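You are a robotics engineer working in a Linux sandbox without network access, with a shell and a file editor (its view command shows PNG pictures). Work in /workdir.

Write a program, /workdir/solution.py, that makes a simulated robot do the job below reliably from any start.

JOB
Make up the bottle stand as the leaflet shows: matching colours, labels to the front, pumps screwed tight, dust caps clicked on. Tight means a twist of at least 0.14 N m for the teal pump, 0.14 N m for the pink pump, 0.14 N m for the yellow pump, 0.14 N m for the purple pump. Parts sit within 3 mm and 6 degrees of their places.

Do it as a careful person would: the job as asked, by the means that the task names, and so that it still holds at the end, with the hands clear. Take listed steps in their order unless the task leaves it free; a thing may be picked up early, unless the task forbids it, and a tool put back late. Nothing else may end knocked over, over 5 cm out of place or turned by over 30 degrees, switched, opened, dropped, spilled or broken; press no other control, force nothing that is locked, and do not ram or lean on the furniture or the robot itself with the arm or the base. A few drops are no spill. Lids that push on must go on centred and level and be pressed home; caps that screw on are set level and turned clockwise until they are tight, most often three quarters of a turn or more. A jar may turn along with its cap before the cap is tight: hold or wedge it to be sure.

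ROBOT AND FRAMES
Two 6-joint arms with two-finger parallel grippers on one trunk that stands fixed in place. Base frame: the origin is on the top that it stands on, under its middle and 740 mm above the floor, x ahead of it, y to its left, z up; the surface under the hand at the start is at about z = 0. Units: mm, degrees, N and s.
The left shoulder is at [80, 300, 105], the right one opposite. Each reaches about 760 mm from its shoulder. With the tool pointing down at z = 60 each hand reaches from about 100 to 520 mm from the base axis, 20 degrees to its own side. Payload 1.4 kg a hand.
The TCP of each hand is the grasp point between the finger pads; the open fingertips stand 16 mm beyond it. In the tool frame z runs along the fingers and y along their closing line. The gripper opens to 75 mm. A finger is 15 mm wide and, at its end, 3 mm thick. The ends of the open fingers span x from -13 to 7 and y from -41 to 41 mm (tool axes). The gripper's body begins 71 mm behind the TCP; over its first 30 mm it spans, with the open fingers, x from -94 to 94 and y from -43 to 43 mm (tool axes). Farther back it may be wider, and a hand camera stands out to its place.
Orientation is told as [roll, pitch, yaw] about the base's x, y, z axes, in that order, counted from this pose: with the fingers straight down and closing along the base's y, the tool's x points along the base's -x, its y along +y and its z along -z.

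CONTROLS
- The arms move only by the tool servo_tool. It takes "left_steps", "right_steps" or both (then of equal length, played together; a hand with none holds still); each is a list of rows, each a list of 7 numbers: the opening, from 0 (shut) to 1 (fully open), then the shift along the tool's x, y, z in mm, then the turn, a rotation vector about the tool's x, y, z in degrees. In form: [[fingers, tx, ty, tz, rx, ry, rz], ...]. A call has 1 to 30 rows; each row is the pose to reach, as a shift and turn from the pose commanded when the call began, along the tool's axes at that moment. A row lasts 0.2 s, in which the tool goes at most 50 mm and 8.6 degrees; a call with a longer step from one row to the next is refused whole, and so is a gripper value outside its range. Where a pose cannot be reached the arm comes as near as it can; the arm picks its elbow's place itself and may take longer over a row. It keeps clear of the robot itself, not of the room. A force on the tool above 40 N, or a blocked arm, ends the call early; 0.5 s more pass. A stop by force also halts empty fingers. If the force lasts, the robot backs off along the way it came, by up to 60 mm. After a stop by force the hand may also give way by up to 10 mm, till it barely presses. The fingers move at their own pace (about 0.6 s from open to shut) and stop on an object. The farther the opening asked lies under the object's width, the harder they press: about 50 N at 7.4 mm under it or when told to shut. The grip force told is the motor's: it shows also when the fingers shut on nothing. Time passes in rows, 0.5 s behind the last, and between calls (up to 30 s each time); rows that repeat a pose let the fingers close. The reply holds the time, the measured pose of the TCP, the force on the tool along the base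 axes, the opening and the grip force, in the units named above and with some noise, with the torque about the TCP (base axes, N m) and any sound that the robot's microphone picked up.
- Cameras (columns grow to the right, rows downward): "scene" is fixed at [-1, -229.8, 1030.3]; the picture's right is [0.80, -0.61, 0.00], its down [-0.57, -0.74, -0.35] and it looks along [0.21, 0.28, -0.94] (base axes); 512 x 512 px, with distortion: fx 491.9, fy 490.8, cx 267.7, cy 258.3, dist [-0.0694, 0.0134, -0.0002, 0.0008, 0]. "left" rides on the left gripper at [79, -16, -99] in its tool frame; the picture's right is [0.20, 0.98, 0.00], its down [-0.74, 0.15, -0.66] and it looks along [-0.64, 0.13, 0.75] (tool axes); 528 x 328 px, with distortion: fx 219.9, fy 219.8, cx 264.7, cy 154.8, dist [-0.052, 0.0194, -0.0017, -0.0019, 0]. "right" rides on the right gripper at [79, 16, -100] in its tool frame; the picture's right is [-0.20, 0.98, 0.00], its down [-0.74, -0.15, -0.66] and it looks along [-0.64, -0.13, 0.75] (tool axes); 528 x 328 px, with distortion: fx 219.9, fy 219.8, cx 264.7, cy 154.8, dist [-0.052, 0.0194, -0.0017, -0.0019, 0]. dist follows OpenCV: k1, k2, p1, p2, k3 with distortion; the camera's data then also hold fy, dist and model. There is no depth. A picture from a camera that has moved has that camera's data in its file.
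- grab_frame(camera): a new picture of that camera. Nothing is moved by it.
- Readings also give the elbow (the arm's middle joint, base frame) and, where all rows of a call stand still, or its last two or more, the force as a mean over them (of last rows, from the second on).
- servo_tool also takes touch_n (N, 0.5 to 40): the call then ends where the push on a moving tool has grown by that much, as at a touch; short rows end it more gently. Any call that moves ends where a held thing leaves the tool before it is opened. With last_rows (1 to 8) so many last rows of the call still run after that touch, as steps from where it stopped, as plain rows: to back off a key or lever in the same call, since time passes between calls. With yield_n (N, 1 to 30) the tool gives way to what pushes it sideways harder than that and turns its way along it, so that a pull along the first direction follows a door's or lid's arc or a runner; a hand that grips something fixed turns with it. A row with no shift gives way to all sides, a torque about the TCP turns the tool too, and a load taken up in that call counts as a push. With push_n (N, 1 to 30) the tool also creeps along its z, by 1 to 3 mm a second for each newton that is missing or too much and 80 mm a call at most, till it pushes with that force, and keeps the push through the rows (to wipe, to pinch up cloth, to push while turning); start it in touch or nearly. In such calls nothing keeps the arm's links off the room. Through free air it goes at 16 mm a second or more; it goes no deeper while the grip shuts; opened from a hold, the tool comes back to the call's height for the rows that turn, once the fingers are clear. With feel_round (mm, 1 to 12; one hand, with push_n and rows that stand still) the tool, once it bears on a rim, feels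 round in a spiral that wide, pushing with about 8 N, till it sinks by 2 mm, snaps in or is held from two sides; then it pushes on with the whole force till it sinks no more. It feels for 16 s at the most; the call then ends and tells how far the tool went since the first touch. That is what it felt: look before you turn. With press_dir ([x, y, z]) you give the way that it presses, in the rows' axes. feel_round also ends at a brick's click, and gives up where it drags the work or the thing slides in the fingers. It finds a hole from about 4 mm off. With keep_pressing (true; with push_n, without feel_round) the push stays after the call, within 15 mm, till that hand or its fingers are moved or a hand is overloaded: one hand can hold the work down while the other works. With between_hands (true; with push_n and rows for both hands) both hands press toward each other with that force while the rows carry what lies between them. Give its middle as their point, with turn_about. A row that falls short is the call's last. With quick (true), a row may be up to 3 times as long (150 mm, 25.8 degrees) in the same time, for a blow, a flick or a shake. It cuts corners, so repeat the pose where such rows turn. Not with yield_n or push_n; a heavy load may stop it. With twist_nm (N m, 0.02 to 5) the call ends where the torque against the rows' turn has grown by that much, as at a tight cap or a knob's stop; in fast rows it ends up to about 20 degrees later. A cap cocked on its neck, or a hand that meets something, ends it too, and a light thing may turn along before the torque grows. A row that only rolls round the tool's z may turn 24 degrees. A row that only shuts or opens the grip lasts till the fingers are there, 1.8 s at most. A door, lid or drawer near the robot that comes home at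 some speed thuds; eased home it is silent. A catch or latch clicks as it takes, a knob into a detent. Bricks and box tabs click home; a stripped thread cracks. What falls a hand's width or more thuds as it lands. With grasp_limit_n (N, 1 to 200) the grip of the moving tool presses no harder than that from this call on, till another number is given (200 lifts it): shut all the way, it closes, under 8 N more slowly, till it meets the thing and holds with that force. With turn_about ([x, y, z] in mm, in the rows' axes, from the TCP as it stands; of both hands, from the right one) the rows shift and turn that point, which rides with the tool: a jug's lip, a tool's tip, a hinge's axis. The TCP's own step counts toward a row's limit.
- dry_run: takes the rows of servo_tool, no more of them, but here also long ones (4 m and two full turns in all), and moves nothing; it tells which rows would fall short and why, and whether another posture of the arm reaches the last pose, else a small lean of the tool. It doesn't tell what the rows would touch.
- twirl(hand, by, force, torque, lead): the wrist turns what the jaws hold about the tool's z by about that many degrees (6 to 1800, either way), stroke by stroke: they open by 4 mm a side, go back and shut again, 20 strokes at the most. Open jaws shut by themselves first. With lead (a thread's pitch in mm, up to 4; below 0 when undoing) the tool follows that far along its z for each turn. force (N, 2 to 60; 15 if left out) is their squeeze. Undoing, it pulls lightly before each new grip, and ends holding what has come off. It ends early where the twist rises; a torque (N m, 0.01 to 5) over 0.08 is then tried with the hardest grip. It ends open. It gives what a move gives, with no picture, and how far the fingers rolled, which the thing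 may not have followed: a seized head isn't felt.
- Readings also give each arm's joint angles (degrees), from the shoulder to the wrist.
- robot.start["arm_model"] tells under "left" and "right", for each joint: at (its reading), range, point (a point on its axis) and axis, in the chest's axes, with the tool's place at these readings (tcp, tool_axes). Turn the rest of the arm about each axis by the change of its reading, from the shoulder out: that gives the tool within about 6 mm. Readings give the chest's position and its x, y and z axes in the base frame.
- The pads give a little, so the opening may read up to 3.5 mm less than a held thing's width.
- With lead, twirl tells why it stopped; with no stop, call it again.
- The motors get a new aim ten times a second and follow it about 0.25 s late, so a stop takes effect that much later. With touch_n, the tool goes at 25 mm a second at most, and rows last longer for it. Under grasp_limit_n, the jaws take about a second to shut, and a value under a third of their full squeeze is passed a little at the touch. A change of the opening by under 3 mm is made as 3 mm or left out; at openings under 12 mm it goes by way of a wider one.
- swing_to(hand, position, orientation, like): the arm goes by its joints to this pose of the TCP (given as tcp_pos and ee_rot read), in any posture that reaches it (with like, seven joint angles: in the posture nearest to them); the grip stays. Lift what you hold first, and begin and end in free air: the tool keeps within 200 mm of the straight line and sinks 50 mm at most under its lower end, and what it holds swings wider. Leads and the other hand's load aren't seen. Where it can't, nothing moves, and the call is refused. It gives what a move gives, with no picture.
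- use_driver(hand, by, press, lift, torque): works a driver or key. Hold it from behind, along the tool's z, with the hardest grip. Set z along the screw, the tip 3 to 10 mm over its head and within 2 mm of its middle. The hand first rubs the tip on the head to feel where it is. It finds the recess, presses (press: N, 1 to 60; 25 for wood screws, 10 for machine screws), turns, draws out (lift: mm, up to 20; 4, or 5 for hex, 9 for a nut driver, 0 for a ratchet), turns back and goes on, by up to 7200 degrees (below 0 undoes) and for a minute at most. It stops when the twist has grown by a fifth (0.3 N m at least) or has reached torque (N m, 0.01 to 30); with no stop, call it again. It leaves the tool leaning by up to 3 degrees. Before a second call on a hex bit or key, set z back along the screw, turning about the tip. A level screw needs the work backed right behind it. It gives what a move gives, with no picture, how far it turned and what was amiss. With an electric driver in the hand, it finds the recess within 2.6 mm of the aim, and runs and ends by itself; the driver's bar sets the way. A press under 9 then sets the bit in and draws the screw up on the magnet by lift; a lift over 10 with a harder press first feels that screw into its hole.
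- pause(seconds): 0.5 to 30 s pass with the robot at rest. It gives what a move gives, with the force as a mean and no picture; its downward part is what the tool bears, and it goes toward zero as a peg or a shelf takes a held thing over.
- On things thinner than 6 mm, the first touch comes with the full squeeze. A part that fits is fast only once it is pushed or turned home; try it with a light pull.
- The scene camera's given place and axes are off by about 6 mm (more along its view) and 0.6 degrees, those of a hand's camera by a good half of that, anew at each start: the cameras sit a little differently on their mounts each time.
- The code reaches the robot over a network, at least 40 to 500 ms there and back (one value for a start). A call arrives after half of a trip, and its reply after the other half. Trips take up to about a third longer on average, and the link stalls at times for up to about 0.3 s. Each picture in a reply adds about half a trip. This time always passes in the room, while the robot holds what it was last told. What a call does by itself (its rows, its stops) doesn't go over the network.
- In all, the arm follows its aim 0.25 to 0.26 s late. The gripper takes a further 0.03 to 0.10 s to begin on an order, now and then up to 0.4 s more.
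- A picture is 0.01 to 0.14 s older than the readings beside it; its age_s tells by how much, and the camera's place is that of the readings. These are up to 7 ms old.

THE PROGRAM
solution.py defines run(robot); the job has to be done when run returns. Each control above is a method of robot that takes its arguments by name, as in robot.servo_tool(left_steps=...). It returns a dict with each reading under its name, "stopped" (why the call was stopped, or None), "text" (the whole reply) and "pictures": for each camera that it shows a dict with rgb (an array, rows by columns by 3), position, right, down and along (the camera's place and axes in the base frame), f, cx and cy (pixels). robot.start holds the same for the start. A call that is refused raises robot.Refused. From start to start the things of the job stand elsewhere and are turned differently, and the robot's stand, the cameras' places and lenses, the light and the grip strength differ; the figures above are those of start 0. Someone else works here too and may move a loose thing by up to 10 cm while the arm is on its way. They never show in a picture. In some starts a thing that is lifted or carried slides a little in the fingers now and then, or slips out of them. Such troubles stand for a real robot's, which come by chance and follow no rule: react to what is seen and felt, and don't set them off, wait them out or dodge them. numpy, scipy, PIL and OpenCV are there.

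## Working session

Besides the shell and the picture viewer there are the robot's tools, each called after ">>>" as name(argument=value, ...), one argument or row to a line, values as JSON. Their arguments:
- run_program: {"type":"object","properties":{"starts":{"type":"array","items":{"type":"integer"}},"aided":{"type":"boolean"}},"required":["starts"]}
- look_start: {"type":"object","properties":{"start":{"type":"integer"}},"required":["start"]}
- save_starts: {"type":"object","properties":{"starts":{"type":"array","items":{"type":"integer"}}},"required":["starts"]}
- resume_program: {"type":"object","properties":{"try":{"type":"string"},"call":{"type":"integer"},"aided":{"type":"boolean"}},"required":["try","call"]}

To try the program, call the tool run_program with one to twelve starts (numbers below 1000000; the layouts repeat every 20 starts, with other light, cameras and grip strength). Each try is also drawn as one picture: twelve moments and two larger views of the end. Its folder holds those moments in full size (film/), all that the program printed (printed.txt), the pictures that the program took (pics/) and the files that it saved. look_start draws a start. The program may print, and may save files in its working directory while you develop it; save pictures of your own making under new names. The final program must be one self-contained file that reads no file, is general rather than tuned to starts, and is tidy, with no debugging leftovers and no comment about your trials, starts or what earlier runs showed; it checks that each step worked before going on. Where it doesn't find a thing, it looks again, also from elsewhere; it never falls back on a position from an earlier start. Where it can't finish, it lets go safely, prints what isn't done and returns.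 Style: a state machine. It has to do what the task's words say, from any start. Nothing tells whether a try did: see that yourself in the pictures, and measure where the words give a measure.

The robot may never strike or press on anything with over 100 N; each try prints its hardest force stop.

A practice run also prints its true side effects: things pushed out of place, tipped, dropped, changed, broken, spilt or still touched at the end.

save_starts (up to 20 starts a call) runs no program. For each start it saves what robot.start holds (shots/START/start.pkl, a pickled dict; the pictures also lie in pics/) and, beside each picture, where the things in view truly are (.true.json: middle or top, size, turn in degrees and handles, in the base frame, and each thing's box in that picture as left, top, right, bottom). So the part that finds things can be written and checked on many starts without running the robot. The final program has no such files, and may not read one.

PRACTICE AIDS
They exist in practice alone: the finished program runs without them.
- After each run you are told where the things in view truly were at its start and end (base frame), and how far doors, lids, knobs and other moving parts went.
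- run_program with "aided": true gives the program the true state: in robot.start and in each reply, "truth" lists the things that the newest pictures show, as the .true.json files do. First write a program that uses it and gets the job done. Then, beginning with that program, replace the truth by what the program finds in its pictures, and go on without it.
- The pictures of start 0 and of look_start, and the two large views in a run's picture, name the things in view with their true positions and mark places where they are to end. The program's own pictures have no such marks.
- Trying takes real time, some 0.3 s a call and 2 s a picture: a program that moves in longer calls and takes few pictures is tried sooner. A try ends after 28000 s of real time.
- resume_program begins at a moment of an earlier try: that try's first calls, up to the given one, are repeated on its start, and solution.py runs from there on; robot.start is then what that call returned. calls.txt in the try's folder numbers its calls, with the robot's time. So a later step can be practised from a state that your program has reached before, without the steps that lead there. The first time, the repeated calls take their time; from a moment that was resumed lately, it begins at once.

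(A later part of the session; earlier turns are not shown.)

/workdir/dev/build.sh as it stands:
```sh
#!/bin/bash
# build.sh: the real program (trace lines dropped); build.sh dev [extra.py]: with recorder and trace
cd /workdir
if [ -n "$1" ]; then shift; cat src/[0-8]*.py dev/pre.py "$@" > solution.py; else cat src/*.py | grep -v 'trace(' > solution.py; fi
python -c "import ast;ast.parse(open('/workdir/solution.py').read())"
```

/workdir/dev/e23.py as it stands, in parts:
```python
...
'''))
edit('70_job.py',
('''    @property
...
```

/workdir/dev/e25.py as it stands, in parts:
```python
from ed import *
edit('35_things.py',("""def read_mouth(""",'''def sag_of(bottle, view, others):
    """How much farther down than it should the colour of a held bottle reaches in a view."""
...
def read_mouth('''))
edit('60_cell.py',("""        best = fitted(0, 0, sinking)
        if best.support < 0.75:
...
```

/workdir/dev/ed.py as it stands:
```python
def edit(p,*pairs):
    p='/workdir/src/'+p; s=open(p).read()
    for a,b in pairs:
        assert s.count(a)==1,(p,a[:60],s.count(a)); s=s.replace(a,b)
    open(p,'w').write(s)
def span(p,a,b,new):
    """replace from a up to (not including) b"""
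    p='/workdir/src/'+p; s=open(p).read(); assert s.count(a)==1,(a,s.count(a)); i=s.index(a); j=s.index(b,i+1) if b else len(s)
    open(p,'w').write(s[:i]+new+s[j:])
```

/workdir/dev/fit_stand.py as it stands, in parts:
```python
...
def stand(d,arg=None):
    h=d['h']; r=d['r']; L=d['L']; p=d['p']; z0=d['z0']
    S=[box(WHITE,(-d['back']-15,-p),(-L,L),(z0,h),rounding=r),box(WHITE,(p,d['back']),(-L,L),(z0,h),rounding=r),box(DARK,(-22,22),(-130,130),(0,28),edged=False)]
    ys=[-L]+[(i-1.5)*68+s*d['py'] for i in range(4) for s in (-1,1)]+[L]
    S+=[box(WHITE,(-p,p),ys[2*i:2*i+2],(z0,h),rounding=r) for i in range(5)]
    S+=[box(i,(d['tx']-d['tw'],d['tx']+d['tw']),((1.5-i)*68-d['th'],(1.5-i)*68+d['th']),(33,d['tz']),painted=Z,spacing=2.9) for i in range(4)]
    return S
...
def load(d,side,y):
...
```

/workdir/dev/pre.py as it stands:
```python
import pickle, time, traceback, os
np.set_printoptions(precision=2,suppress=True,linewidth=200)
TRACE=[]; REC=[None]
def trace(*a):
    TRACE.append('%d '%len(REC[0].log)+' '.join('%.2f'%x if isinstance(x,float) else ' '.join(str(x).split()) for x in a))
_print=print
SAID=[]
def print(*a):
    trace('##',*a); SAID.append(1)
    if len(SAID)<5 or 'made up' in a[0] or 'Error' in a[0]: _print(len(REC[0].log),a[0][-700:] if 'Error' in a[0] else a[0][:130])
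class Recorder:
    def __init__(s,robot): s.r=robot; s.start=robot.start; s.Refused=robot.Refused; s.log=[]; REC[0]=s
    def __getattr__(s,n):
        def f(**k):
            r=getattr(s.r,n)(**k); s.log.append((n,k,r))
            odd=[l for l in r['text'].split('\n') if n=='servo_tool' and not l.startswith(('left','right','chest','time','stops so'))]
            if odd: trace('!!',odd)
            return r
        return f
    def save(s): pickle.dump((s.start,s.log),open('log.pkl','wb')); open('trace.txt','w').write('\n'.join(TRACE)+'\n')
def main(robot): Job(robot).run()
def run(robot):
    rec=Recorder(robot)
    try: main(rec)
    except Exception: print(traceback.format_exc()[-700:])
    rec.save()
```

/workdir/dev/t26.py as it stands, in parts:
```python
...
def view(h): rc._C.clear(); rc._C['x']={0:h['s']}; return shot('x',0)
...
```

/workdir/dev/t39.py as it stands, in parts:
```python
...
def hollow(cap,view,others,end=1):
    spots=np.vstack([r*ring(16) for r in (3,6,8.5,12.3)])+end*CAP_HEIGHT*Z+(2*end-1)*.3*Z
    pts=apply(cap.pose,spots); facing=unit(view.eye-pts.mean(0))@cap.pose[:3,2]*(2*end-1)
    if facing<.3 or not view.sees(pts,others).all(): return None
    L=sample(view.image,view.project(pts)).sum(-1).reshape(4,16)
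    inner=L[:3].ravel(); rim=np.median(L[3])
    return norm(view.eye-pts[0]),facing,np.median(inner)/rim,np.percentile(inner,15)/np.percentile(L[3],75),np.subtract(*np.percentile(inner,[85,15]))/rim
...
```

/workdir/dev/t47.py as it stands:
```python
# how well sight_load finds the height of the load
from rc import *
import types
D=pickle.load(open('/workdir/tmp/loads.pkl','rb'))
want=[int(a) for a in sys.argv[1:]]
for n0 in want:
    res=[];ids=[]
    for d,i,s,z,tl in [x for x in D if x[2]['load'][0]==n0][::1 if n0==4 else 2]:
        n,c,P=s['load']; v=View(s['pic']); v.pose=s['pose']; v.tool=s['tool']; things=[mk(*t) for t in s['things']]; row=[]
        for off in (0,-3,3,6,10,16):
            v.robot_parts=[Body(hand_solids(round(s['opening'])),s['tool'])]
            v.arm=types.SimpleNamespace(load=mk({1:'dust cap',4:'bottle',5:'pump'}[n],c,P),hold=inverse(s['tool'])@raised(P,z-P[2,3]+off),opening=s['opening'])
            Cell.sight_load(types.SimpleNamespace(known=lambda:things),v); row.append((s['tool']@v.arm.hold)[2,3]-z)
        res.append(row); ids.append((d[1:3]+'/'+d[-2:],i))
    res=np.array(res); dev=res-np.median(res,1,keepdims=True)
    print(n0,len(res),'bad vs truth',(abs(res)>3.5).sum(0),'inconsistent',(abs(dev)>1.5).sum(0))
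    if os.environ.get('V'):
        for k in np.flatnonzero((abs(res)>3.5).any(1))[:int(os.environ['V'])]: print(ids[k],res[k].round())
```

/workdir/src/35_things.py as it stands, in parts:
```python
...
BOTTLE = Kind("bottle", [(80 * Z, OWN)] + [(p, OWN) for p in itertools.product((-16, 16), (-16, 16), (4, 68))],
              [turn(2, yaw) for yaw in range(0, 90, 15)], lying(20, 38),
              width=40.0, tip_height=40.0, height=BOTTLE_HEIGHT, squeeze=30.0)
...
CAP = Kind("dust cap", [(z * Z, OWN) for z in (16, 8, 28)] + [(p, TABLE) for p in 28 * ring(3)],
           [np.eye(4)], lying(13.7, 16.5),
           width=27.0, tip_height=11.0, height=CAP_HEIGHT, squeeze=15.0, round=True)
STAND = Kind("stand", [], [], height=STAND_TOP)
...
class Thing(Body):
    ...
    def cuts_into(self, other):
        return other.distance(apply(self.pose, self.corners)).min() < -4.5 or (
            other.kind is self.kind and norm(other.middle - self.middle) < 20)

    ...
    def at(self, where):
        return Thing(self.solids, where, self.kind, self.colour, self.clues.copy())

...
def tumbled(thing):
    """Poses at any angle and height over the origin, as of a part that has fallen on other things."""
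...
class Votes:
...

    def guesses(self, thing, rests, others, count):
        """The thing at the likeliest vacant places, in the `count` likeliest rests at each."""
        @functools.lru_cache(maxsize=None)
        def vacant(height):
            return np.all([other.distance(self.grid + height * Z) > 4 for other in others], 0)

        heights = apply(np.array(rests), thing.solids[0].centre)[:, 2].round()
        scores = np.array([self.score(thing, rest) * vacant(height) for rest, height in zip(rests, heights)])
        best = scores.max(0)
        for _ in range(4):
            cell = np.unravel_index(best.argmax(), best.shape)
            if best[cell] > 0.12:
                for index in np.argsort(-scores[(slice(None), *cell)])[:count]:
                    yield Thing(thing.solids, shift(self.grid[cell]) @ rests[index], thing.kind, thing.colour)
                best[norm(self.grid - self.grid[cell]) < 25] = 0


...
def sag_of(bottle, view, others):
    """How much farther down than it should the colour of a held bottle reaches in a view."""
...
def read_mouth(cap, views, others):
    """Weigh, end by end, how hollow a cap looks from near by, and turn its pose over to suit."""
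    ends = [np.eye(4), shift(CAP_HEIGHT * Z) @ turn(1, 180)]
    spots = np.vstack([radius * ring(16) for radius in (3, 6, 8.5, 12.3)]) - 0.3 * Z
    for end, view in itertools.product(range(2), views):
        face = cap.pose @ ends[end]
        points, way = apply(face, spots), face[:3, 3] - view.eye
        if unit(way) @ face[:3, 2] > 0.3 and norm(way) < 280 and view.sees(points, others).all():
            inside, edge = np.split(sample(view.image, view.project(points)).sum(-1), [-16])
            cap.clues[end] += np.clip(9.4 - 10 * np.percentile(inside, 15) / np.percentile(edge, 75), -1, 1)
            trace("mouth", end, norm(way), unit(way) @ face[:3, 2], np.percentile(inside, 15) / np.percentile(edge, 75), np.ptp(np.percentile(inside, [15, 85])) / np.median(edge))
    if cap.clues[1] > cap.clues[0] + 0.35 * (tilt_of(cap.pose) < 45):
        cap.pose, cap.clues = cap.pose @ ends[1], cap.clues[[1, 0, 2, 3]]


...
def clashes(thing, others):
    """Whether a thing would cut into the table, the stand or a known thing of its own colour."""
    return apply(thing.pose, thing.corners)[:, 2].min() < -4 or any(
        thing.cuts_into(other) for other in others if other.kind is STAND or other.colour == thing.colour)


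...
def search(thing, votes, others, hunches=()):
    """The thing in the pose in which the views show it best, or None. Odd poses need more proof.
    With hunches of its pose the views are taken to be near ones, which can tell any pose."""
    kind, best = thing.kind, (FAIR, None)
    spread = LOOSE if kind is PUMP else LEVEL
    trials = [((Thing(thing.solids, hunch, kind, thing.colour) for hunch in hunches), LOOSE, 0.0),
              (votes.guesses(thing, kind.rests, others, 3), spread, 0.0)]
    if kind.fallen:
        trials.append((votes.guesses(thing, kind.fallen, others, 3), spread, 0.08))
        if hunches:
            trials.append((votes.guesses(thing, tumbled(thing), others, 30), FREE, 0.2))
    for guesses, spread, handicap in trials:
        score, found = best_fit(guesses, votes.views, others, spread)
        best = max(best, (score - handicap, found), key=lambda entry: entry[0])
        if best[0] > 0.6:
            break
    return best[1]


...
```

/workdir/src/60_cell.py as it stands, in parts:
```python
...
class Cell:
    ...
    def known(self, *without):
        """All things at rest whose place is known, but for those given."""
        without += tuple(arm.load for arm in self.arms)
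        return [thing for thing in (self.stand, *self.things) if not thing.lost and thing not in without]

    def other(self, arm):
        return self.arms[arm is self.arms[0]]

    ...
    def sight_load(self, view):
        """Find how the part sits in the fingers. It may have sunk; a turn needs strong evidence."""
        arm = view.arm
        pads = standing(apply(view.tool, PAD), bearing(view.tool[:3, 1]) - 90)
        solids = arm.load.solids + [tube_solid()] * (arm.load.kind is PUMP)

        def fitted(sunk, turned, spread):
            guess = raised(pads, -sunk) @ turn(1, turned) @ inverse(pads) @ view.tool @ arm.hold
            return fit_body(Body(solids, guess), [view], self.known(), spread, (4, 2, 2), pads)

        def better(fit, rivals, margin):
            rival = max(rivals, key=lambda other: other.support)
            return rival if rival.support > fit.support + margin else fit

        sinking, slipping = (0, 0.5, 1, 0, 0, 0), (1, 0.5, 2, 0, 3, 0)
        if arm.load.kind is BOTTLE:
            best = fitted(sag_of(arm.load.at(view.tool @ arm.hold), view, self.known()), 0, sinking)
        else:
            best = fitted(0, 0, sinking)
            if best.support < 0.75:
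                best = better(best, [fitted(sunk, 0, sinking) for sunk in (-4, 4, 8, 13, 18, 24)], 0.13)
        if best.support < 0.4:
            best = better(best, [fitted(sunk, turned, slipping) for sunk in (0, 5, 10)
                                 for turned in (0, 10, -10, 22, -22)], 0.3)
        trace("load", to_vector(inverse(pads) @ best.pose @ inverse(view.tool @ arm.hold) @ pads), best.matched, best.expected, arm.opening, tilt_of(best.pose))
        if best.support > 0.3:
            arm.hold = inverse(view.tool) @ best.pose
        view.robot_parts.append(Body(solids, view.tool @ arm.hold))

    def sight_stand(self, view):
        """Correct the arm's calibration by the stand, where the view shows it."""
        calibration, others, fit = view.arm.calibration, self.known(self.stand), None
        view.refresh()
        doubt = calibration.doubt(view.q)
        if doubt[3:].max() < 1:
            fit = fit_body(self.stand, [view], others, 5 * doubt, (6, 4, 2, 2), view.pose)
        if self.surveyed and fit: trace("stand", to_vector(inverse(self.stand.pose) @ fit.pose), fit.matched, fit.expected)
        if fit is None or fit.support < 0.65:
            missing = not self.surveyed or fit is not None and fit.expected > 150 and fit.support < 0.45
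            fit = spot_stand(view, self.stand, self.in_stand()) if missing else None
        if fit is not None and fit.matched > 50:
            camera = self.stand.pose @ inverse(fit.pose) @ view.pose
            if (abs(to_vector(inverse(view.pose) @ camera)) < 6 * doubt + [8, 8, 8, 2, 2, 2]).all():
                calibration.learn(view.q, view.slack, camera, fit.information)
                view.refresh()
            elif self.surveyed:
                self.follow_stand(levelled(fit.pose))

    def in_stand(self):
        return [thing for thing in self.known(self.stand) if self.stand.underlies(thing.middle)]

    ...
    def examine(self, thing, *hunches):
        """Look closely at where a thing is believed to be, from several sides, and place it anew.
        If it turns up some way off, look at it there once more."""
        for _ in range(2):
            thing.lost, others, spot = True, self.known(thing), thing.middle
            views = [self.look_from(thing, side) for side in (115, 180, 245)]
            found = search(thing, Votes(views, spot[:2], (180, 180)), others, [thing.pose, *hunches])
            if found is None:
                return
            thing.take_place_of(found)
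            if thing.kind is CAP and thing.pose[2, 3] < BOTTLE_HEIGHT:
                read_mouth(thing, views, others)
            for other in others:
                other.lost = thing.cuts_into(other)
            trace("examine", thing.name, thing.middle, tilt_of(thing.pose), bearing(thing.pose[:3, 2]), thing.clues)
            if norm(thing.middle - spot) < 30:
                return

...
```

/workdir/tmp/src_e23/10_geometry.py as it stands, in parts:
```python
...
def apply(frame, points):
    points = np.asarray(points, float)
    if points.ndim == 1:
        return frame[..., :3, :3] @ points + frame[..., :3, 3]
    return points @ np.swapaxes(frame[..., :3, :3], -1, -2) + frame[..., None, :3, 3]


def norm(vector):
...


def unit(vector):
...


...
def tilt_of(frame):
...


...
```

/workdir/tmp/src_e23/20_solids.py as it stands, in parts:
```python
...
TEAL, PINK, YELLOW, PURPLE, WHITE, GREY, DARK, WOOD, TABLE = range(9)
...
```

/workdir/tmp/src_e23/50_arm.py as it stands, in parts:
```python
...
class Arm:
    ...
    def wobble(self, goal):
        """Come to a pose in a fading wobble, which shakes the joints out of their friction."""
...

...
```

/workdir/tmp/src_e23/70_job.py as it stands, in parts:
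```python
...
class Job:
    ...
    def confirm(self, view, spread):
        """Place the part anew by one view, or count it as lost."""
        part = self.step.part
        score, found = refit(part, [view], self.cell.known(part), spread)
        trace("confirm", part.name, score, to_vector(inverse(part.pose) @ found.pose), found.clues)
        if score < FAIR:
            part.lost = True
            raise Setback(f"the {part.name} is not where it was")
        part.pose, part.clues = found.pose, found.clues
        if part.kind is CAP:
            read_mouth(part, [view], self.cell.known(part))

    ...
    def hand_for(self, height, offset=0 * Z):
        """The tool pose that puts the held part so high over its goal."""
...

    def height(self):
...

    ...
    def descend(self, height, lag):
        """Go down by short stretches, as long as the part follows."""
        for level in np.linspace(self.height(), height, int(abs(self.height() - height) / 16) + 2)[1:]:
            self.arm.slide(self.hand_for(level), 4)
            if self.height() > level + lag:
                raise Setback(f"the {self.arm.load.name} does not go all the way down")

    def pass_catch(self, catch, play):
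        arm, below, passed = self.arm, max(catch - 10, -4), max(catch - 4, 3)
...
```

View /workdir/tmp/a.png

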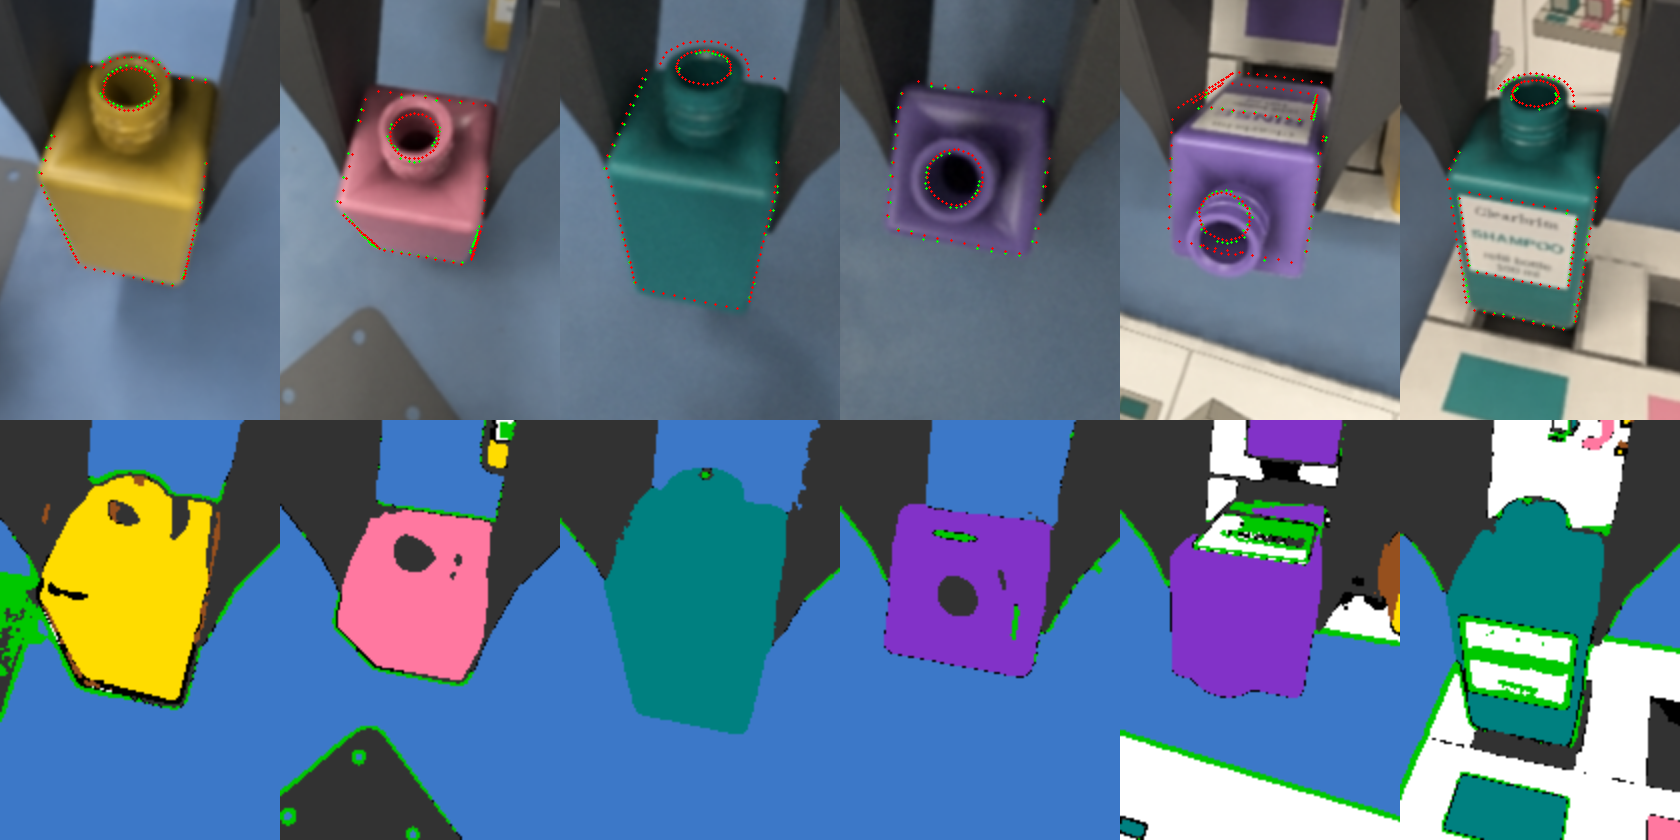

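```bash
cd /workdir/dev; cat > e26.py <<'E'
from ed import *
span('60_cell.py',"        if arm.load.kind is BOTTLE:\n            best = fitted(sag_of","        if best.support < 0.4:","""        best = fitted(0, 0, sinking)
        if arm.load.kind is BOTTLE:
            sag = sag_of(arm.load.at(view.tool @ arm.hold), view, self.known())
            best = better(best, [fitted(sag, 0, sinking)], 0.0)
        if best.support < 0.75:
            best = better(best, [fitted(sunk, 0, sinking) for sunk in (-4, 4, 8, 13, 18, 24)], 0.13)
""")
E
python e26.py; export OMP_NUM_THREADS=1; time V=30 python t47.py 4
```

```text
4 162 bad vs truth [1 3 3 4 3 3] inconsistent [3 5 0 2 2 1]
('21/48', 154) [-9. -9. -9. -9. -9. -9.]
('22/47', 152) [3. 3. 4. 4. 3. 4.]
('23/57', 264) [ 0. -0.  2.  6.  8.  2.]
('23/59', 432) [ 0. 12. 12.  7. 12. 16.]
('25/77', 249) [-1. -6. -1. -1. -1. -1.]
real	1m0.367s
user	0m59.837s
sys	0m0.804s
```

```bash
cd /workdir/dev; cat > e27.py <<'E'
from ed import *
edit('35_things.py',
('''    def guesses(self, thing, rests, others, count):
        """The thing at the likeliest vacant places, in the `count` likeliest rests at each."""''',
'''    def guesses(self, thing, rests, others, places, count=3):
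        """The thing at so many of the likeliest vacant places, in the `count` likeliest rests at each."""'''),
("        for _ in range(4):\n            cell = np.unravel","        for _ in range(places):\n            cell = np.unravel"),
("votes.guesses(thing, kind.rests, others, 3)","votes.guesses(thing, kind.rests, others, 24 if kind is CAP else 6)"),
("votes.guesses(thing, kind.fallen, others, 3)","votes.guesses(thing, kind.fallen, others, 6)"),
("votes.guesses(thing, tumbled(thing), others, 30)","votes.guesses(thing, tumbled(thing), others, 4, 30)"),
('''    """Whether a thing would cut into the table, the stand or a known thing of its own colour."""
    return apply(thing.pose, thing.corners)[:, 2].min() < -4 or any(
        thing.cuts_into(other) for other in others if other.kind is STAND or other.colour == thing.colour)
''','''    """Whether a thing would cut into the table, the stand, the leaflet or a thing of its own colour."""
    return apply(thing.pose, thing.corners)[:, 2].min() < -4 or any(
        thing.cuts_into(other) for other in others if other.colour in (WHITE, thing.colour))
'''))
span('35_things.py',"            cap.clues[end] += np.clip(9.4","    if cap.clues[1] >","""            darkest, lightest = np.percentile(inside, [15, 85]) / np.percentile(edge, 75)
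            shade = (0.96 - darkest) * (1 if tilt_of(face) > 135 else -1)
            cap.clues[end] += np.clip([(lightest - darkest - 0.04) / 0.03, 15 * shade], -1, 1).mean()
            trace("mouth", end, norm(way), unit(way) @ face[:3, 2], darkest, lightest - darkest)
""")
edit('60_cell.py',
("""            for other in others:
                other.lost = thing.cuts_into(other)
""","""            for other in self.known(thing, self.stand, self.leaflet, self.holder, *self.in_stand()):
                other.lost = thing.cuts_into(other)
"""),
("            elif self.surveyed:\n","            elif self.surveyed and fit.matched > 150 and norm(view.eye - self.stand.middle) < 400:\n"))
edit('70_job.py',
("""            if self.height() > level + lag:
                raise""","""            if self.height() > level + lag:
                self.arm.wobble(self.hand_for(level))
            if self.height() > level + lag:
                raise"""))
E
python e27.py; cat t39.py; cd ..; time dev/all.sh dev/t13.py | cut -c1-150
```

```text
from rc import *
def hollow(cap,view,others,end=1):
    spots=np.vstack([r*ring(16) for r in (3,6,8.5,12.3)])+end*CAP_HEIGHT*Z+(2*end-1)*.3*Z
    pts=apply(cap.pose,spots); facing=unit(view.eye-pts.mean(0))@cap.pose[:3,2]*(2*end-1)
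    if facing<.3 or not view.sees(pts,others).all(): return None
    L=sample(view.image,view.project(pts)).sum(-1).reshape(4,16)
    inner=L[:3].ravel(); rim=np.median(L[3])
    return norm(view.eye-pts[0]),facing,np.median(inner)/rim,np.percentile(inner,15)/np.percentile(L[3],75),np.subtract(*np.percentile(inner,[85,15]))/rim
out=[]
for f in sorted(glob.glob('/workdir/tmp/shots_02[23]*')):
    d=f.split('shots_')[1][:-4]
    for i,s in list(shots(d).items()):
        caps=[t for t in s['things'] if t[0]=='dust cap' and t[2][2,3]<40 and norm(t[2][:3,3]-s['pose'][:3,3])<260]
        if not caps: continue
        v,things=shot(d,i)
        if v.load: v.robot_parts.append(v.load)
        for c in things:
            if c.kind is CAP and c.pose[2,3]<40 and norm(c.pose[:3,3]-v.eye)<260:
                o=[t for t in things if t is not c]
                if not v.sees(apply(c.pose,c.corners),o).all(): continue
                sc,fd=refit(c,[v],o,UNTILTED); h=hollow(fd,v,o)
                T=[t for t in v.truth if 'cap' in t['name']]
                if h is None or not T or sc<.5: continue
                t=min(T,key=lambda t:norm(np.array(t['centre'])-c.middle)); out.append((d,i,t['tilt'],sc,*h))
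pickle.dump(out,open('/workdir/tmp/hollow.pkl','wb'))
A=np.array([o[2:] for o in out])
for lo,hi in ((0,170),(170,215),(215,300)):
  for inv in (0,1):
    B=A[((A[:,0]>90)==inv)&(A[:,2]>lo)&(A[:,2]<=hi)]
    if len(B): print(lo,inv,len(B),*[np.percentile(B[:,k],[0,5,50,95,100]) for k in (4,5,6)])
0 0 3/-0 1/-3 1/-1 1/-0 1/0 1 1 1 1 1/-0 1 0 2 1 | 0 0 0 0 0 0 0 0 0 0 0 0 0 0 | [2.6 3.  0.3 0.2] 18
1 0 3/0 1/1 1/0 1/0 0/-1 1 2 0 2 2/0 2 1 1 2 | 0 0 0 0 0 0 0 0 0 0 0 0 0 0 | [6.7 0.1 0.4 6.4] 17
2 0 3/-0 1/0 0/-0 1/0 1/0 1 1 2 0 0/0 1 1 2 2 | 0 0 0 0 0 0 0 0 0 0 0 0 0 0 | [6.7 0.3 0.5 0. ] 19
3  7/1 1/-1 0/1 0/-1 2/-1 1 1 1 1 0/-0 1 1 2 1 | 0 0 0 0 0 0 0 0 0 0 0 0 0 0 | [5.9 2.9 0.2 6. ] 18
4  2/-0 1/0 1/-0 1/-90 1/1 1 1 1 1 0/-0 1 1 1 1 | 0 0 0 0 0 0 0 0 0 0 0 0 0 0 | [0.9 0.  0.  3.3] 19
5  4/0 1/-1 0/0 0/-0 0/1 1 2 1 1 1/-0 1 1 1 2 | 0 0 0 0 0 0 0 0 0 0 0 0 0 0 | [6.8 0.3 2.9 4.4] 18
6  1/0 0/1 0/-0 1/1 1/-2 1 1 1 9 1/-1 1 2 2 2 | 0 0 0 0 0 0 0 0 0 0 0 0 0 0 | [0.8 0.2 0.8 3.3] 19
7  3/-0 1/0 1/1 1/1 1/-1 1 1 1 1 0/-0 1 1 2 1 | 0 0 0 0 0 0 0 0 0 0 0 0 0 0 | [4.7 1.4 4.4 5.1] 18
8  2/-0 1/-1 1/1 1/1 1/1 1 2 0 2 1/0 0 1 1 3 | 0 0 0 0 0 0 0 0 0 0 0 0 0 0 | [2.1 1.6 1.5 4.9] 18
9 0 2/-0 0/0 1/0 1/-0 0/2 1 2 1 2 1/0 1 1 1 2 | 0 0 0 0 0 0 0 0 0 0 0 0 0 0 | [7.9 0.6 4.1 3.8] 18
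10  2/0 1/0 1/0 1/0 1/-0 0 2 1 1 0/-0 1 1 2 2 | 0 0 0 0 0 0 0 0 0 0 0 0 0 0 | [5.5 1.8 2.2 7. ] 21
11  4/-0 1/-90 1/-0 1/0 0/-1 0 2 0 1 1/0 2 1 2 2 | 0 0 0 0 0 0 0 0 0 0 0 0 0 0 | [0.  0.9 2.9 4.2] 18
12 0 8/0 1/-1 0/-0 1/1 1/-0 0 1 0 1 1/0 0 1 1 1 | 0 0 0 0 0 0 0 0 0 0 0 0 0 0 | [7.4 1.8 0.1 2.8] 20
13  1/-0 1/-2 0/0 1/0 1/1 2 2 1 2 2/0 1 1 1 2 | 0 0 0 0 0 0 0 0 0 0 0 0 0 0 | [3.2 0.  1.9 6.4] 21
14  2/-0 1/0 0/0 1/-0 1/-0 1 3 1 2 2/-0 2 1 1 3 | 0 0 0 0 0 0 0 0 0 0 0 0 0 0 | [3.8 0.8 0.5 4.6] 19
15 0 2/-0 1/-0 0/0 1/0 1/0 1 2 1 1 1/-0 2 1 2 2 | 0 0 0 0 0 0 0 0 0 0 0 0 0 0 | [6.6 0.3 1.2 3.7] 17
16 0 3/-0 1/0 0/-0 0/-1 1/-0 1 1 1 1 0/0 1 1 1 1 | 0 0 0 0 0 0 0 0 0 0 0 0 0 0 | [0.7 2.  0.9 4.7] 18
17 0 5/-0 0/-0 0/1 0/-1 0/-0 0 1 1 1 1/-0 1 1 1 1 | 0 0 0 0 0 0 0 0 0 0 0 0 0 0 | [3.6 1.7 1.9 0.8] 14
18 0 2/1 1/0 1/1 1/-0 0/-1 0 1 1 1 1/0 1 0 2 1 | 0 0 0 0 0 0 0 0 0 0 0 0 0 0 | [1.9 0.  0.8 5.6] 16
19  3/0 1/-89 1/-0 0/0 0/-89 0 2 1 1 0/0 1 1 1 2 | 0 0 0 0 0 0 0 0 0 0 0 0 0 0 | [0.  0.8 0.8 0. ] 24
40 0 4/-0 1/-2 1/-1 1/-0 1/1 1 2 1 1 1/-0 1 0 1 1 | 0 0 0 0 0 0 0 0 0 0 0 0 0 0 | [2.6 2.6 0.3 0. ] 21
41 0 3/1 0/2 1/0 1/0 0/-1 1 2 1 2 2/0 1 1 1 2 | 0 0 0 0 0 0 0 0 0 0 0 0 0 0 | [6.5 0.  0.4 6.8] 20
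46  1/1 1/1 0/0 1/1 0/-1 1 1 1 9 1/-0 2 2 1 2 | 0 0 0 0 0 0 0 0 0 0 0 0 0 0 | [0.8 0.3 0.3 4.5] 21
48  1/-0 1/-0 0/1 1/-0 1/1 1 2 1 1 1/1 2 0 1 4 | 0 0 0 0 0 0 0 0 0 0 0 0 0 0 | [2.  1.6 1.3 5.4] 18
50  2/0 1/0 1/0 1/1 1/0 0 1 1 1 0/-0 1 1 2 2 | 0 0 0 0 0 0 0 0 0 0 0 0 0 0 | [5.5 1.5 2.1 6.3] 21
54 0 2/-0 1/-0 0/0 1/0 1/-1 1 2 1 1 2/-0 1 1 1 3 | 0 0 0 0 0 0 0 0 0 0 0 0 0 0 | [3.9 0.8 0.5 4.9] 19
real	4m32.595s
user	8m50.827s
sys	0m1.100s
```

```bash
cd /workdir/dev; python - <<'E'
import pickle,numpy as np
np.set_printoptions(precision=2,suppress=True,linewidth=200)
out=pickle.load(open('/workdir/tmp/hollow.pkl','rb')); A=np.array([o[2:] for o in out])
for name,m,sg in (('upright',A[:,0]<30,1),('inverted',A[:,0]>150,1)):
    B=A[m]; h=(np.clip((B[:,6]-.04)/.03,-1,1)+np.clip(15*(.96-B[:,5]),-1,1))/2; print(name,len(B),np.percentile(h,[0,5,25,50,75,95,99,100]))
E
cat > e28.py <<'E'
from ed import *
edit('70_job.py',("        if part.kind is CAP:\n            read_mouth","        if part.kind is CAP and tilt_of(part.pose) > 45:\n            read_mouth"))
E
python e28.py; cd ..; awk 'length>120{print FILENAME": "FNR": "length}' src/*.py | head -20; python -m pyflakes --version; python -m pycodestyle --version
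```

```text
upright 98 [-1.   -1.   -0.92 -0.83 -0.74 -0.55 -0.15 -0.12]
inverted 17 [0.76 0.77 0.9  0.96 1.   1.   1.   1.  ]
src/60_cell.py: 106: 160
src/60_cell.py: 118: 123
src/65_planning.py: 124: 121
src/65_planning.py: 138: 122
src/70_job.py: 301: 157
python3.13: No module named pyflakes
python3.13: No module named pycodestyle
```

```bash
cd /workdir; dev/build.sh dev
```

```text
(no output)
```

>>> run_program(
  starts=[68,78,79,80,90,91,92,93],
  aided=true,
)

```text
start 68: the program ran to its end; ended at 1447 s after 810 calls; force stops 0; side effects: none; picture: runs/026_start68/film.png
truly, at the start (base frame, mm): teal refill bottle middle [334.0, 241.0, 43.0], turned -48.0 degrees; pink refill bottle middle [188.0, 133.0, 43.0], turned -97.0 degrees; yellow refill bottle middle [251.0, 216.0, 43.0], turned -71.0 degrees; purple refill bottle middle [390.0, 113.0, 43.0], turned -131.0 degrees; teal pump middle [309.0, -340.0, 69.0], turned -97.0 degrees; dust cap middle [217.0, -450.0, 17.0], turned -63.0 degrees; pink pump middle [200.0, -328.0, 69.0], turned -97.0 degrees; dust cap middle [201.0, -512.0, 17.0], turned -71.0 degrees; yellow pump middle [364.0, -347.0, 69.0], turned -97.0 degrees; dust cap middle [462.0, -397.0, 17.0], turned -121.0 degrees; purple pump middle [255.0, -334.0, 69.0], turned -97.0 degrees; dust cap middle [343.0, -508.0, 17.0], turned 57.0 degrees; pump holder middle [282.0, -337.0, 38.0], turned -7.0 degrees; bottle stand middle [312.0, -100.0, 17.0], turned -90.0 degrees; bottle stand leaflet middle [547.0, -23.0, 133.0], turned -86.0 degrees
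truly, at the end (base frame, mm): teal refill bottle middle [320.0, 2.0, 55.0], turned -91.0 degrees; pink refill bottle middle [320.0, -66.0, 55.0], turned -90.0 degrees; yellow refill bottle middle [320.0, -134.0, 55.0], turned -92.0 degrees; purple refill bottle middle [320.0, -202.0, 55.0], turned -92.0 degrees; teal pump middle [320.0, 2.0, 75.0], turned -34.0 degrees; dust cap middle [320.0, -202.0, 118.0], turned -14.0 degrees; pink pump middle [320.0, -66.0, 75.0], turned -35.0 degrees; dust cap middle [320.0, 2.0, 118.0], turned 23.0 degrees; yellow pump middle [320.0, -134.0, 75.0], turned -56.0 degrees; dust cap middle [320.0, -134.0, 118.0], turned -85.0 degrees; purple pump middle [320.0, -202.0, 75.0], turned -63.0 degrees; dust cap middle [320.0, -66.0, 118.0], turned 139.0 degrees; pump holder middle [282.0, -337.0, 38.0], turned -7.0 degrees; bottle stand middle [313.0, -100.0, 17.0], turned -90.0 degrees
810 The bottle stand is made up.

start 78: the program ran to its end; ended at 1381 s after 774 calls; force stops 0; side effects: none; picture: runs/026_start78/film.png
truly, at the start (base frame, mm): teal refill bottle middle [343.0, 142.0, 43.0], turned -52.0 degrees; pink refill bottle middle [138.0, -55.0, 43.0], turned -95.0 degrees; yellow refill bottle middle [265.0, 64.0, 43.0], turned 54.0 degrees; purple refill bottle middle [337.0, 2.0, 43.0], turned -129.0 degrees; teal pump middle [325.0, -451.0, 69.0], turned -83.0 degrees; dust cap middle [131.0, -434.0, 17.0], turned 133.0 degrees; pink pump middle [216.0, -464.0, 69.0], turned -83.0 degrees; dust cap middle [192.0, -562.0, 17.0], turned -71.0 degrees; yellow pump middle [379.0, -444.0, 69.0], turned -83.0 degrees; dust cap middle [402.0, -569.0, 17.0], turned -63.0 degrees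; purple pump middle [270.0, -457.0, 69.0], turned -83.0 degrees; dust cap middle [253.0, -643.0, 17.0], turned 95.0 degrees; pump holder middle [298.0, -454.0, 38.0], turned 7.0 degrees
truly, at the end (base frame, mm): teal refill bottle middle [320.0, -99.0, 55.0], turned -90.0 degrees; pink refill bottle middle [320.0, -166.0, 55.0], turned -92.0 degrees; yellow refill bottle middle [320.0, -234.0, 55.0], turned -91.0 degrees; purple refill bottle middle [320.0, -302.0, 55.0], turned -92.0 degrees; teal pump middle [320.0, -99.0, 75.0], turned -48.0 degrees; dust cap middle [320.0, -99.0, 118.0], turned 177.0 degrees; pink pump middle [320.0, -166.0, 75.0], turned -38.0 degrees; dust cap middle [320.0, -234.0, 118.0], turned -1.0 degrees; yellow pump middle [320.0, -234.0, 75.0], turned -40.0 degrees; dust cap middle [320.0, -302.0, 119.0], turned -24.0 degrees; purple pump middle [320.0, -302.0, 75.0], turned -67.0 degrees; dust cap middle [320.0, -166.0, 118.0], turned -170.0 degrees; pump holder middle [298.0, -454.0, 38.0], turned 7.0 degrees; bottle stand middle [313.0, -200.0, 17.0], turned -90.0 degrees
774 The bottle stand is made up.

start 79: the program ran to its end; ended at 1788 s after 970 calls; force stops 0; side effects: none; picture: runs/026_start79/film.png
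truly, at the start (base frame, mm): teal refill bottle middle [461.0, 290.0, 43.0], turned 139.0 degrees; pink refill bottle middle [190.0, 207.0, 43.0], turned -124.0 degrees; yellow refill bottle middle [254.0, 312.0, 43.0], turned -113.0 degrees; purple refill bottle middle [378.0, 244.0, 43.0], turned 179.0 degrees; teal pump middle [303.0, -210.0, 69.0], turned -89.0 degrees; dust cap middle [228.0, -313.0, 17.0], turned -75.0 degrees; pink pump middle [193.0, -213.0, 69.0], turned -89.0 degrees; dust cap middle [275.0, -314.0, 17.0], turned -84.0 degrees; yellow pump middle [358.0, -208.0, 69.0], turned -89.0 degrees; dust cap middle [429.0, -199.0, 17.0], turned -100.0 degrees; purple pump middle [248.0, -211.0, 69.0], turned -89.0 degrees; dust cap middle [341.0, -387.0, 17.0], turned -162.0 degrees; pump holder middle [275.0, -211.0, 38.0], turned 1.0 degrees; bottle stand middle [312.0, 50.0, 17.0], turned -90.0 degrees; bottle stand leaflet middle [592.0, -39.0, 133.0], turned -96.0 degrees
truly, at the end (base frame, mm): teal refill bottle middle [320.0, 152.0, 55.0], turned -91.0 degrees; pink refill bottle middle [320.0, 84.0, 55.0], turned -91.0 degrees; yellow refill bottle middle [320.0, 16.0, 55.0], turned -91.0 degrees; purple refill bottle middle [320.0, -52.0, 55.0], turned -91.0 degrees; teal pump middle [320.0, 152.0, 75.0], turned -50.0 degrees; dust cap middle [320.0, 84.0, 118.0], turned 105.0 degrees; pink pump middle [320.0, 84.0, 75.0], turned -35.0 degrees; dust cap middle [320.0, 16.0, 118.0], turned -46.0 degrees; yellow pump middle [320.0, 16.0, 75.0], turned -48.0 degrees; dust cap middle [320.0, -52.0, 118.0], turned -8.0 degrees; purple pump middle [320.0, -52.0, 75.0], turned -45.0 degrees; dust cap middle [320.0, 152.0, 118.0],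 turned -77.0 degrees; pump holder middle [275.0, -211.0, 38.0], turned 1.0 degrees; bottle stand middle [313.0, 50.0, 17.0], turned -90.0 degrees
856 reach: the dust cap is not where it was
970 The bottle stand is made up.

start 80: the program ran to its end; ended at 1544 s after 809 calls; force stops 0; side effects: none; picture: runs/026_start80/film.png
truly, at the start (base frame, mm): teal refill bottle middle [330.0, 377.0, 43.0], turned -25.0 degrees; pink refill bottle middle [256.0, 238.0, 43.0], turned -88.0 degrees; yellow refill bottle middle [190.0, 383.0, 43.0], turned -96.0 degrees; purple refill bottle middle [363.0, 287.0, 43.0], turned 54.0 degrees; teal pump middle [334.0, -226.0, 69.0], turned -90.0 degrees; dust cap middle [250.0, -300.0, 17.0], turned -90.0 degrees; pink pump middle [224.0, -226.0, 69.0], turned -90.0 degrees; dust cap middle [170.0, -368.0, 17.0], turned 100.0 degrees; yellow pump middle [389.0, -226.0, 69.0], turned -90.0 degrees; dust cap middle [430.0, -325.0, 17.0], turned -112.0 degrees; purple pump middle [279.0, -226.0, 69.0], turned -90.0 degrees; dust cap middle [269.0, -408.0, 17.0], turned -108.0 degrees; pump holder middle [306.0, -226.0, 38.0], turned 0.0 degrees; bottle stand middle [312.0, 50.0, 17.0], turned -90.0 degrees; bottle stand leaflet middle [607.0, -12.0, 133.0], turned -97.0 degrees
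truly, at the end (base frame, mm): teal refill bottle middle [320.0, 152.0, 55.0], turned -91.0 degrees; pink refill bottle middle [320.0, 84.0, 55.0], turned -92.0 degrees; yellow refill bottle middle [320.0, 16.0, 55.0], turned -91.0 degrees; purple refill bottle middle [320.0, -52.0, 55.0], turned -92.0 degrees; teal pump middle [320.0, 152.0, 75.0], turned -48.0 degrees; dust cap middle [320.0, -52.0, 118.0], turned 21.0 degrees; pink pump middle [320.0, 84.0, 75.0], turned -32.0 degrees; dust cap middle [320.0, 16.0, 118.0], turned 110.0 degrees; yellow pump middle [320.0, 16.0, 75.0], turned -55.0 degrees; dust cap middle [320.0, 152.0, 118.0], turned -56.0 degrees; purple pump middle [320.0, -52.0, 75.0], turned -68.0 degrees; dust cap middle [320.0, 84.0, 118.0], turned -48.0 degrees; pump holder middle [306.0, -226.0, 38.0], turned 0.0 degrees; bottle stand middle [312.0, 50.0, 17.0], turned -90.0 degrees
809 The bottle stand is made up.

start 90: the program ran to its end; ended at 1516 s after 845 calls; force stops 0; side effects: none; picture: runs/026_start90/film.png
truly, at the start (base frame, mm): teal refill bottle middle [358.0, 428.0, 43.0], turned -97.0 degrees; pink refill bottle middle [257.0, 332.0, 43.0], turned -106.0 degrees; yellow refill bottle middle [154.0, 360.0, 43.0], turned 90.0 degrees; purple refill bottle middle [424.0, 300.0, 43.0], turned -100.0 degrees; teal pump middle [349.0, -142.0, 69.0], turned -102.0 degrees; dust cap middle [179.0, -267.0, 17.0], turned -90.0 degrees; pink pump middle [242.0, -119.0, 69.0], turned -102.0 degrees; dust cap middle [272.0, -314.0, 17.0], turned -82.0 degrees; yellow pump middle [403.0, -153.0, 69.0], turned -102.0 degrees; dust cap middle [357.0, -245.0, 17.0], turned 5.0 degrees; purple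 pump middle [295.0, -130.0, 69.0], turned -102.0 degrees; dust cap middle [379.0, -338.0, 17.0], turned -102.0 degrees; pump holder middle [322.0, -136.0, 38.0], turned -12.0 degrees; bottle stand leaflet middle [588.0, 193.0, 133.0], turned -93.0 degrees; bottle stand middle [312.0, 100.0, 17.0], turned -90.0 degrees
truly, at the end (base frame, mm): teal refill bottle middle [320.0, 202.0, 55.0], turned -90.0 degrees; pink refill bottle middle [320.0, 134.0, 55.0], turned -91.0 degrees; yellow refill bottle middle [320.0, 66.0, 55.0], turned -91.0 degrees; purple refill bottle middle [320.0, -2.0, 55.0], turned -91.0 degrees; teal pump middle [320.0, 202.0, 75.0], turned -69.0 degrees; dust cap middle [320.0, 202.0, 118.0], turned -42.0 degrees; pink pump middle [320.0, 134.0, 75.0], turned -80.0 degrees; dust cap middle [320.0, -1.0, 119.0], turned -27.0 degrees; yellow pump middle [320.0, 66.0, 75.0], turned -61.0 degrees; dust cap middle [320.0, 66.0, 118.0], turned 59.0 degrees; purple pump middle [320.0, -2.0, 75.0], turned -65.0 degrees; dust cap middle [320.0, 134.0, 118.0], turned -39.0 degrees; pump holder middle [322.0, -136.0, 38.0], turned -12.0 degrees; bottle stand middle [313.0, 100.0, 17.0], turned -90.0 degrees; bottle stand leaflet middle [588.0, 193.0, 133.0], turned -93.0 degrees
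845 The bottle stand is made up.

start 91: the program ran to its end; ended at 1560 s after 819 calls; force stops 0; side effects: none; picture: runs/026_start91/film.png
truly, at the start (base frame, mm): teal refill bottle middle [404.0, 203.0, 43.0], turned 133.0 degrees; pink refill bottle middle [159.0, 85.0, 43.0], turned -21.0 degrees; yellow refill bottle middle [247.0, 207.0, 43.0], turned -114.0 degrees; purple refill bottle middle [370.0, 117.0, 43.0], turned -78.0 degrees; teal pump middle [313.0, -339.0, 69.0], turned -95.0 degrees; dust cap middle [264.0, -429.0, 17.0], turned 50.0 degrees; pink pump middle [203.0, -330.0, 69.0], turned -95.0 degrees; dust cap middle [132.0, -492.0, 17.0], turned -35.0 degrees; yellow pump middle [368.0, -343.0, 69.0], turned -95.0 degrees; dust cap middle [390.0, -468.0, 17.0], turned -120.0 degrees; purple pump middle [258.0, -334.0, 69.0], turned -95.0 degrees; pump holder middle [286.0, -336.0, 38.0], turned -5.0 degrees; bottle stand leaflet middle [559.0, -213.0, 133.0], turned -86.0 degrees; bottle stand middle [312.0, -100.0, 17.0], turned -90.0 degrees
truly, at the end (base frame, mm): teal refill bottle middle [320.0, 2.0, 55.0], turned -91.0 degrees; pink refill bottle middle [320.0, -66.0, 55.0], turned -92.0 degrees; yellow refill bottle middle [320.0, -134.0, 55.0], turned -92.0 degrees; purple refill bottle middle [320.0, -202.0, 55.0], turned -90.0 degrees; teal pump middle [320.0, 2.0, 75.0], turned -51.0 degrees; dust cap middle [320.0, -66.0, 118.0], turned 123.0 degrees; pink pump middle [320.0, -66.0, 75.0], turned -35.0 degrees; dust cap middle [320.0, -134.0, 118.0], turned 65.0 degrees; yellow pump middle [320.0, -134.0, 75.0], turned -55.0 degrees; dust cap middle [320.0, -202.0, 118.0], turned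 -74.0 degrees; purple pump middle [320.0, -202.0, 75.0], turned -65.0 degrees; dust cap middle [320.0, 2.0, 118.0], turned -19.0 degrees; pump holder middle [286.0, -336.0, 38.0], turned -5.0 degrees; bottle stand middle [312.0, -100.0, 17.0], turned -90.0 degrees; bottle stand leaflet middle [559.0, -213.0, 133.0], turned -86.0 degrees
819 The bottle stand is made up.

start 92: the program ran to its end; ended at 1634 s after 815 calls; force stops 0; side effects: none; picture: runs/026_start92/film.png
truly, at the start (base frame, mm): teal refill bottle middle [452.0, 273.0, 43.0], turned -106.0 degrees; pink refill bottle middle [201.0, 169.0, 43.0], turned -142.0 degrees; yellow refill bottle middle [239.0, 282.0, 43.0], turned -98.0 degrees; purple refill bottle middle [313.0, 194.0, 43.0], turned -94.0 degrees; teal pump middle [342.0, -216.0, 69.0], turned -93.0 degrees; dust cap middle [153.0, -300.0, 17.0], turned -160.0 degrees; pink pump middle [233.0, -210.0, 69.0], turned -93.0 degrees; dust cap middle [136.0, -420.0, 17.0], turned -68.0 degrees; yellow pump middle [397.0, -219.0, 69.0], turned -93.0 degrees; dust cap middle [352.0, -301.0, 17.0], turned -59.0 degrees; purple pump middle [287.0, -213.0, 69.0], turned -93.0 degrees; pump holder middle [315.0, -214.0, 38.0], turned -3.0 degrees; bottle stand middle [312.0, 0.0, 17.0], turned -90.0 degrees; bottle stand leaflet middle [602.0, -7.0, 133.0], turned -94.0 degrees
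truly, at the end (base frame, mm): teal refill bottle middle [320.0, 102.0, 55.0], turned -91.0 degrees; pink refill bottle middle [320.0, 34.0, 55.0], turned -92.0 degrees; yellow refill bottle middle [320.0, -34.0, 55.0], turned -91.0 degrees; purple refill bottle middle [320.0, -102.0, 55.0], turned -92.0 degrees; teal pump middle [320.0, 102.0, 75.0], turned -17.0 degrees; dust cap middle [320.0, -102.0, 118.0], turned 164.0 degrees; pink pump middle [320.0, 34.0, 75.0], turned -45.0 degrees; dust cap middle [320.0, -34.0, 118.0], turned 159.0 degrees; yellow pump middle [320.0, -34.0, 75.0], turned -64.0 degrees; dust cap middle [320.0, 102.0, 118.0], turned -12.0 degrees; purple pump middle [320.0, -102.0, 75.0], turned -81.0 degrees; dust cap middle [320.0, 34.0, 118.0], turned 91.0 degrees; pump holder middle [315.0, -214.0, 38.0], turned -3.0 degrees; bottle stand middle [313.0, 0.0, 17.0], turned -90.0 degrees
815 The bottle stand is made up.

start 93: the program ran to its end; ended at 1433 s after 776 calls; force stops 0; side effects: none; picture: runs/026_start93/film.png
truly, at the start (base frame, mm): teal refill bottle middle [449.0, -67.0, 43.0], turned -53.0 degrees; pink refill bottle middle [122.0, -149.0, 43.0], turned -82.0 degrees; yellow refill bottle middle [163.0, -62.0, 43.0], turned -136.0 degrees; purple refill bottle middle [433.0, -186.0, 43.0], turned -106.0 degrees; teal pump middle [283.0, -540.0, 69.0], turned -103.0 degrees; dust cap middle [240.0, -640.0, 17.0], turned -85.0 degrees; pink pump middle [176.0, -516.0, 69.0], turned -103.0 degrees; dust cap middle [259.0, -693.0, 17.0], turned -103.0 degrees; yellow pump middle [337.0, -552.0, 69.0], turned -103.0 degrees; dust cap middle [420.0, -608.0, 17.0], turned -178.0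 degrees; purple pump middle [229.0, -528.0, 69.0], turned -103.0 degrees; dust cap middle [412.0, -715.0, 17.0], turned -67.0 degrees; bottle stand middle [312.0, -300.0, 17.0], turned -90.0 degrees; bottle stand leaflet middle [620.0, -284.0, 133.0], turned -83.0 degrees; pump holder middle [256.0, -534.0, 38.0], turned -13.0 degrees
truly, at the end (base frame, mm): teal refill bottle middle [320.0, -198.0, 55.0], turned -91.0 degrees; pink refill bottle middle [320.0, -266.0, 55.0], turned -92.0 degrees; yellow refill bottle middle [320.0, -334.0, 55.0], turned -91.0 degrees; purple refill bottle middle [320.0, -402.0, 55.0], turned -90.0 degrees; teal pump middle [320.0, -198.0, 75.0], turned -61.0 degrees; dust cap middle [320.0, -334.0, 118.0], turned -47.0 degrees; pink pump middle [320.0, -266.0, 75.0], turned -58.0 degrees; dust cap middle [320.0, -266.0, 118.0], turned -38.0 degrees; yellow pump middle [320.0, -334.0, 75.0], turned -76.0 degrees; dust cap middle [320.0, -198.0, 118.0], turned -172.0 degrees; purple pump middle [320.0, -402.0, 75.0], turned -69.0 degrees; dust cap middle [320.0, -402.0, 118.0], turned -50.0 degrees; pump holder middle [256.0, -534.0, 38.0], turned -13.0 degrees; bottle stand middle [312.0, -300.0, 17.0], turned -90.0 degrees; bottle stand leaflet middle [620.0, -284.0, 133.0], turned -83.0 degrees
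776 The bottle stand is made up.
```

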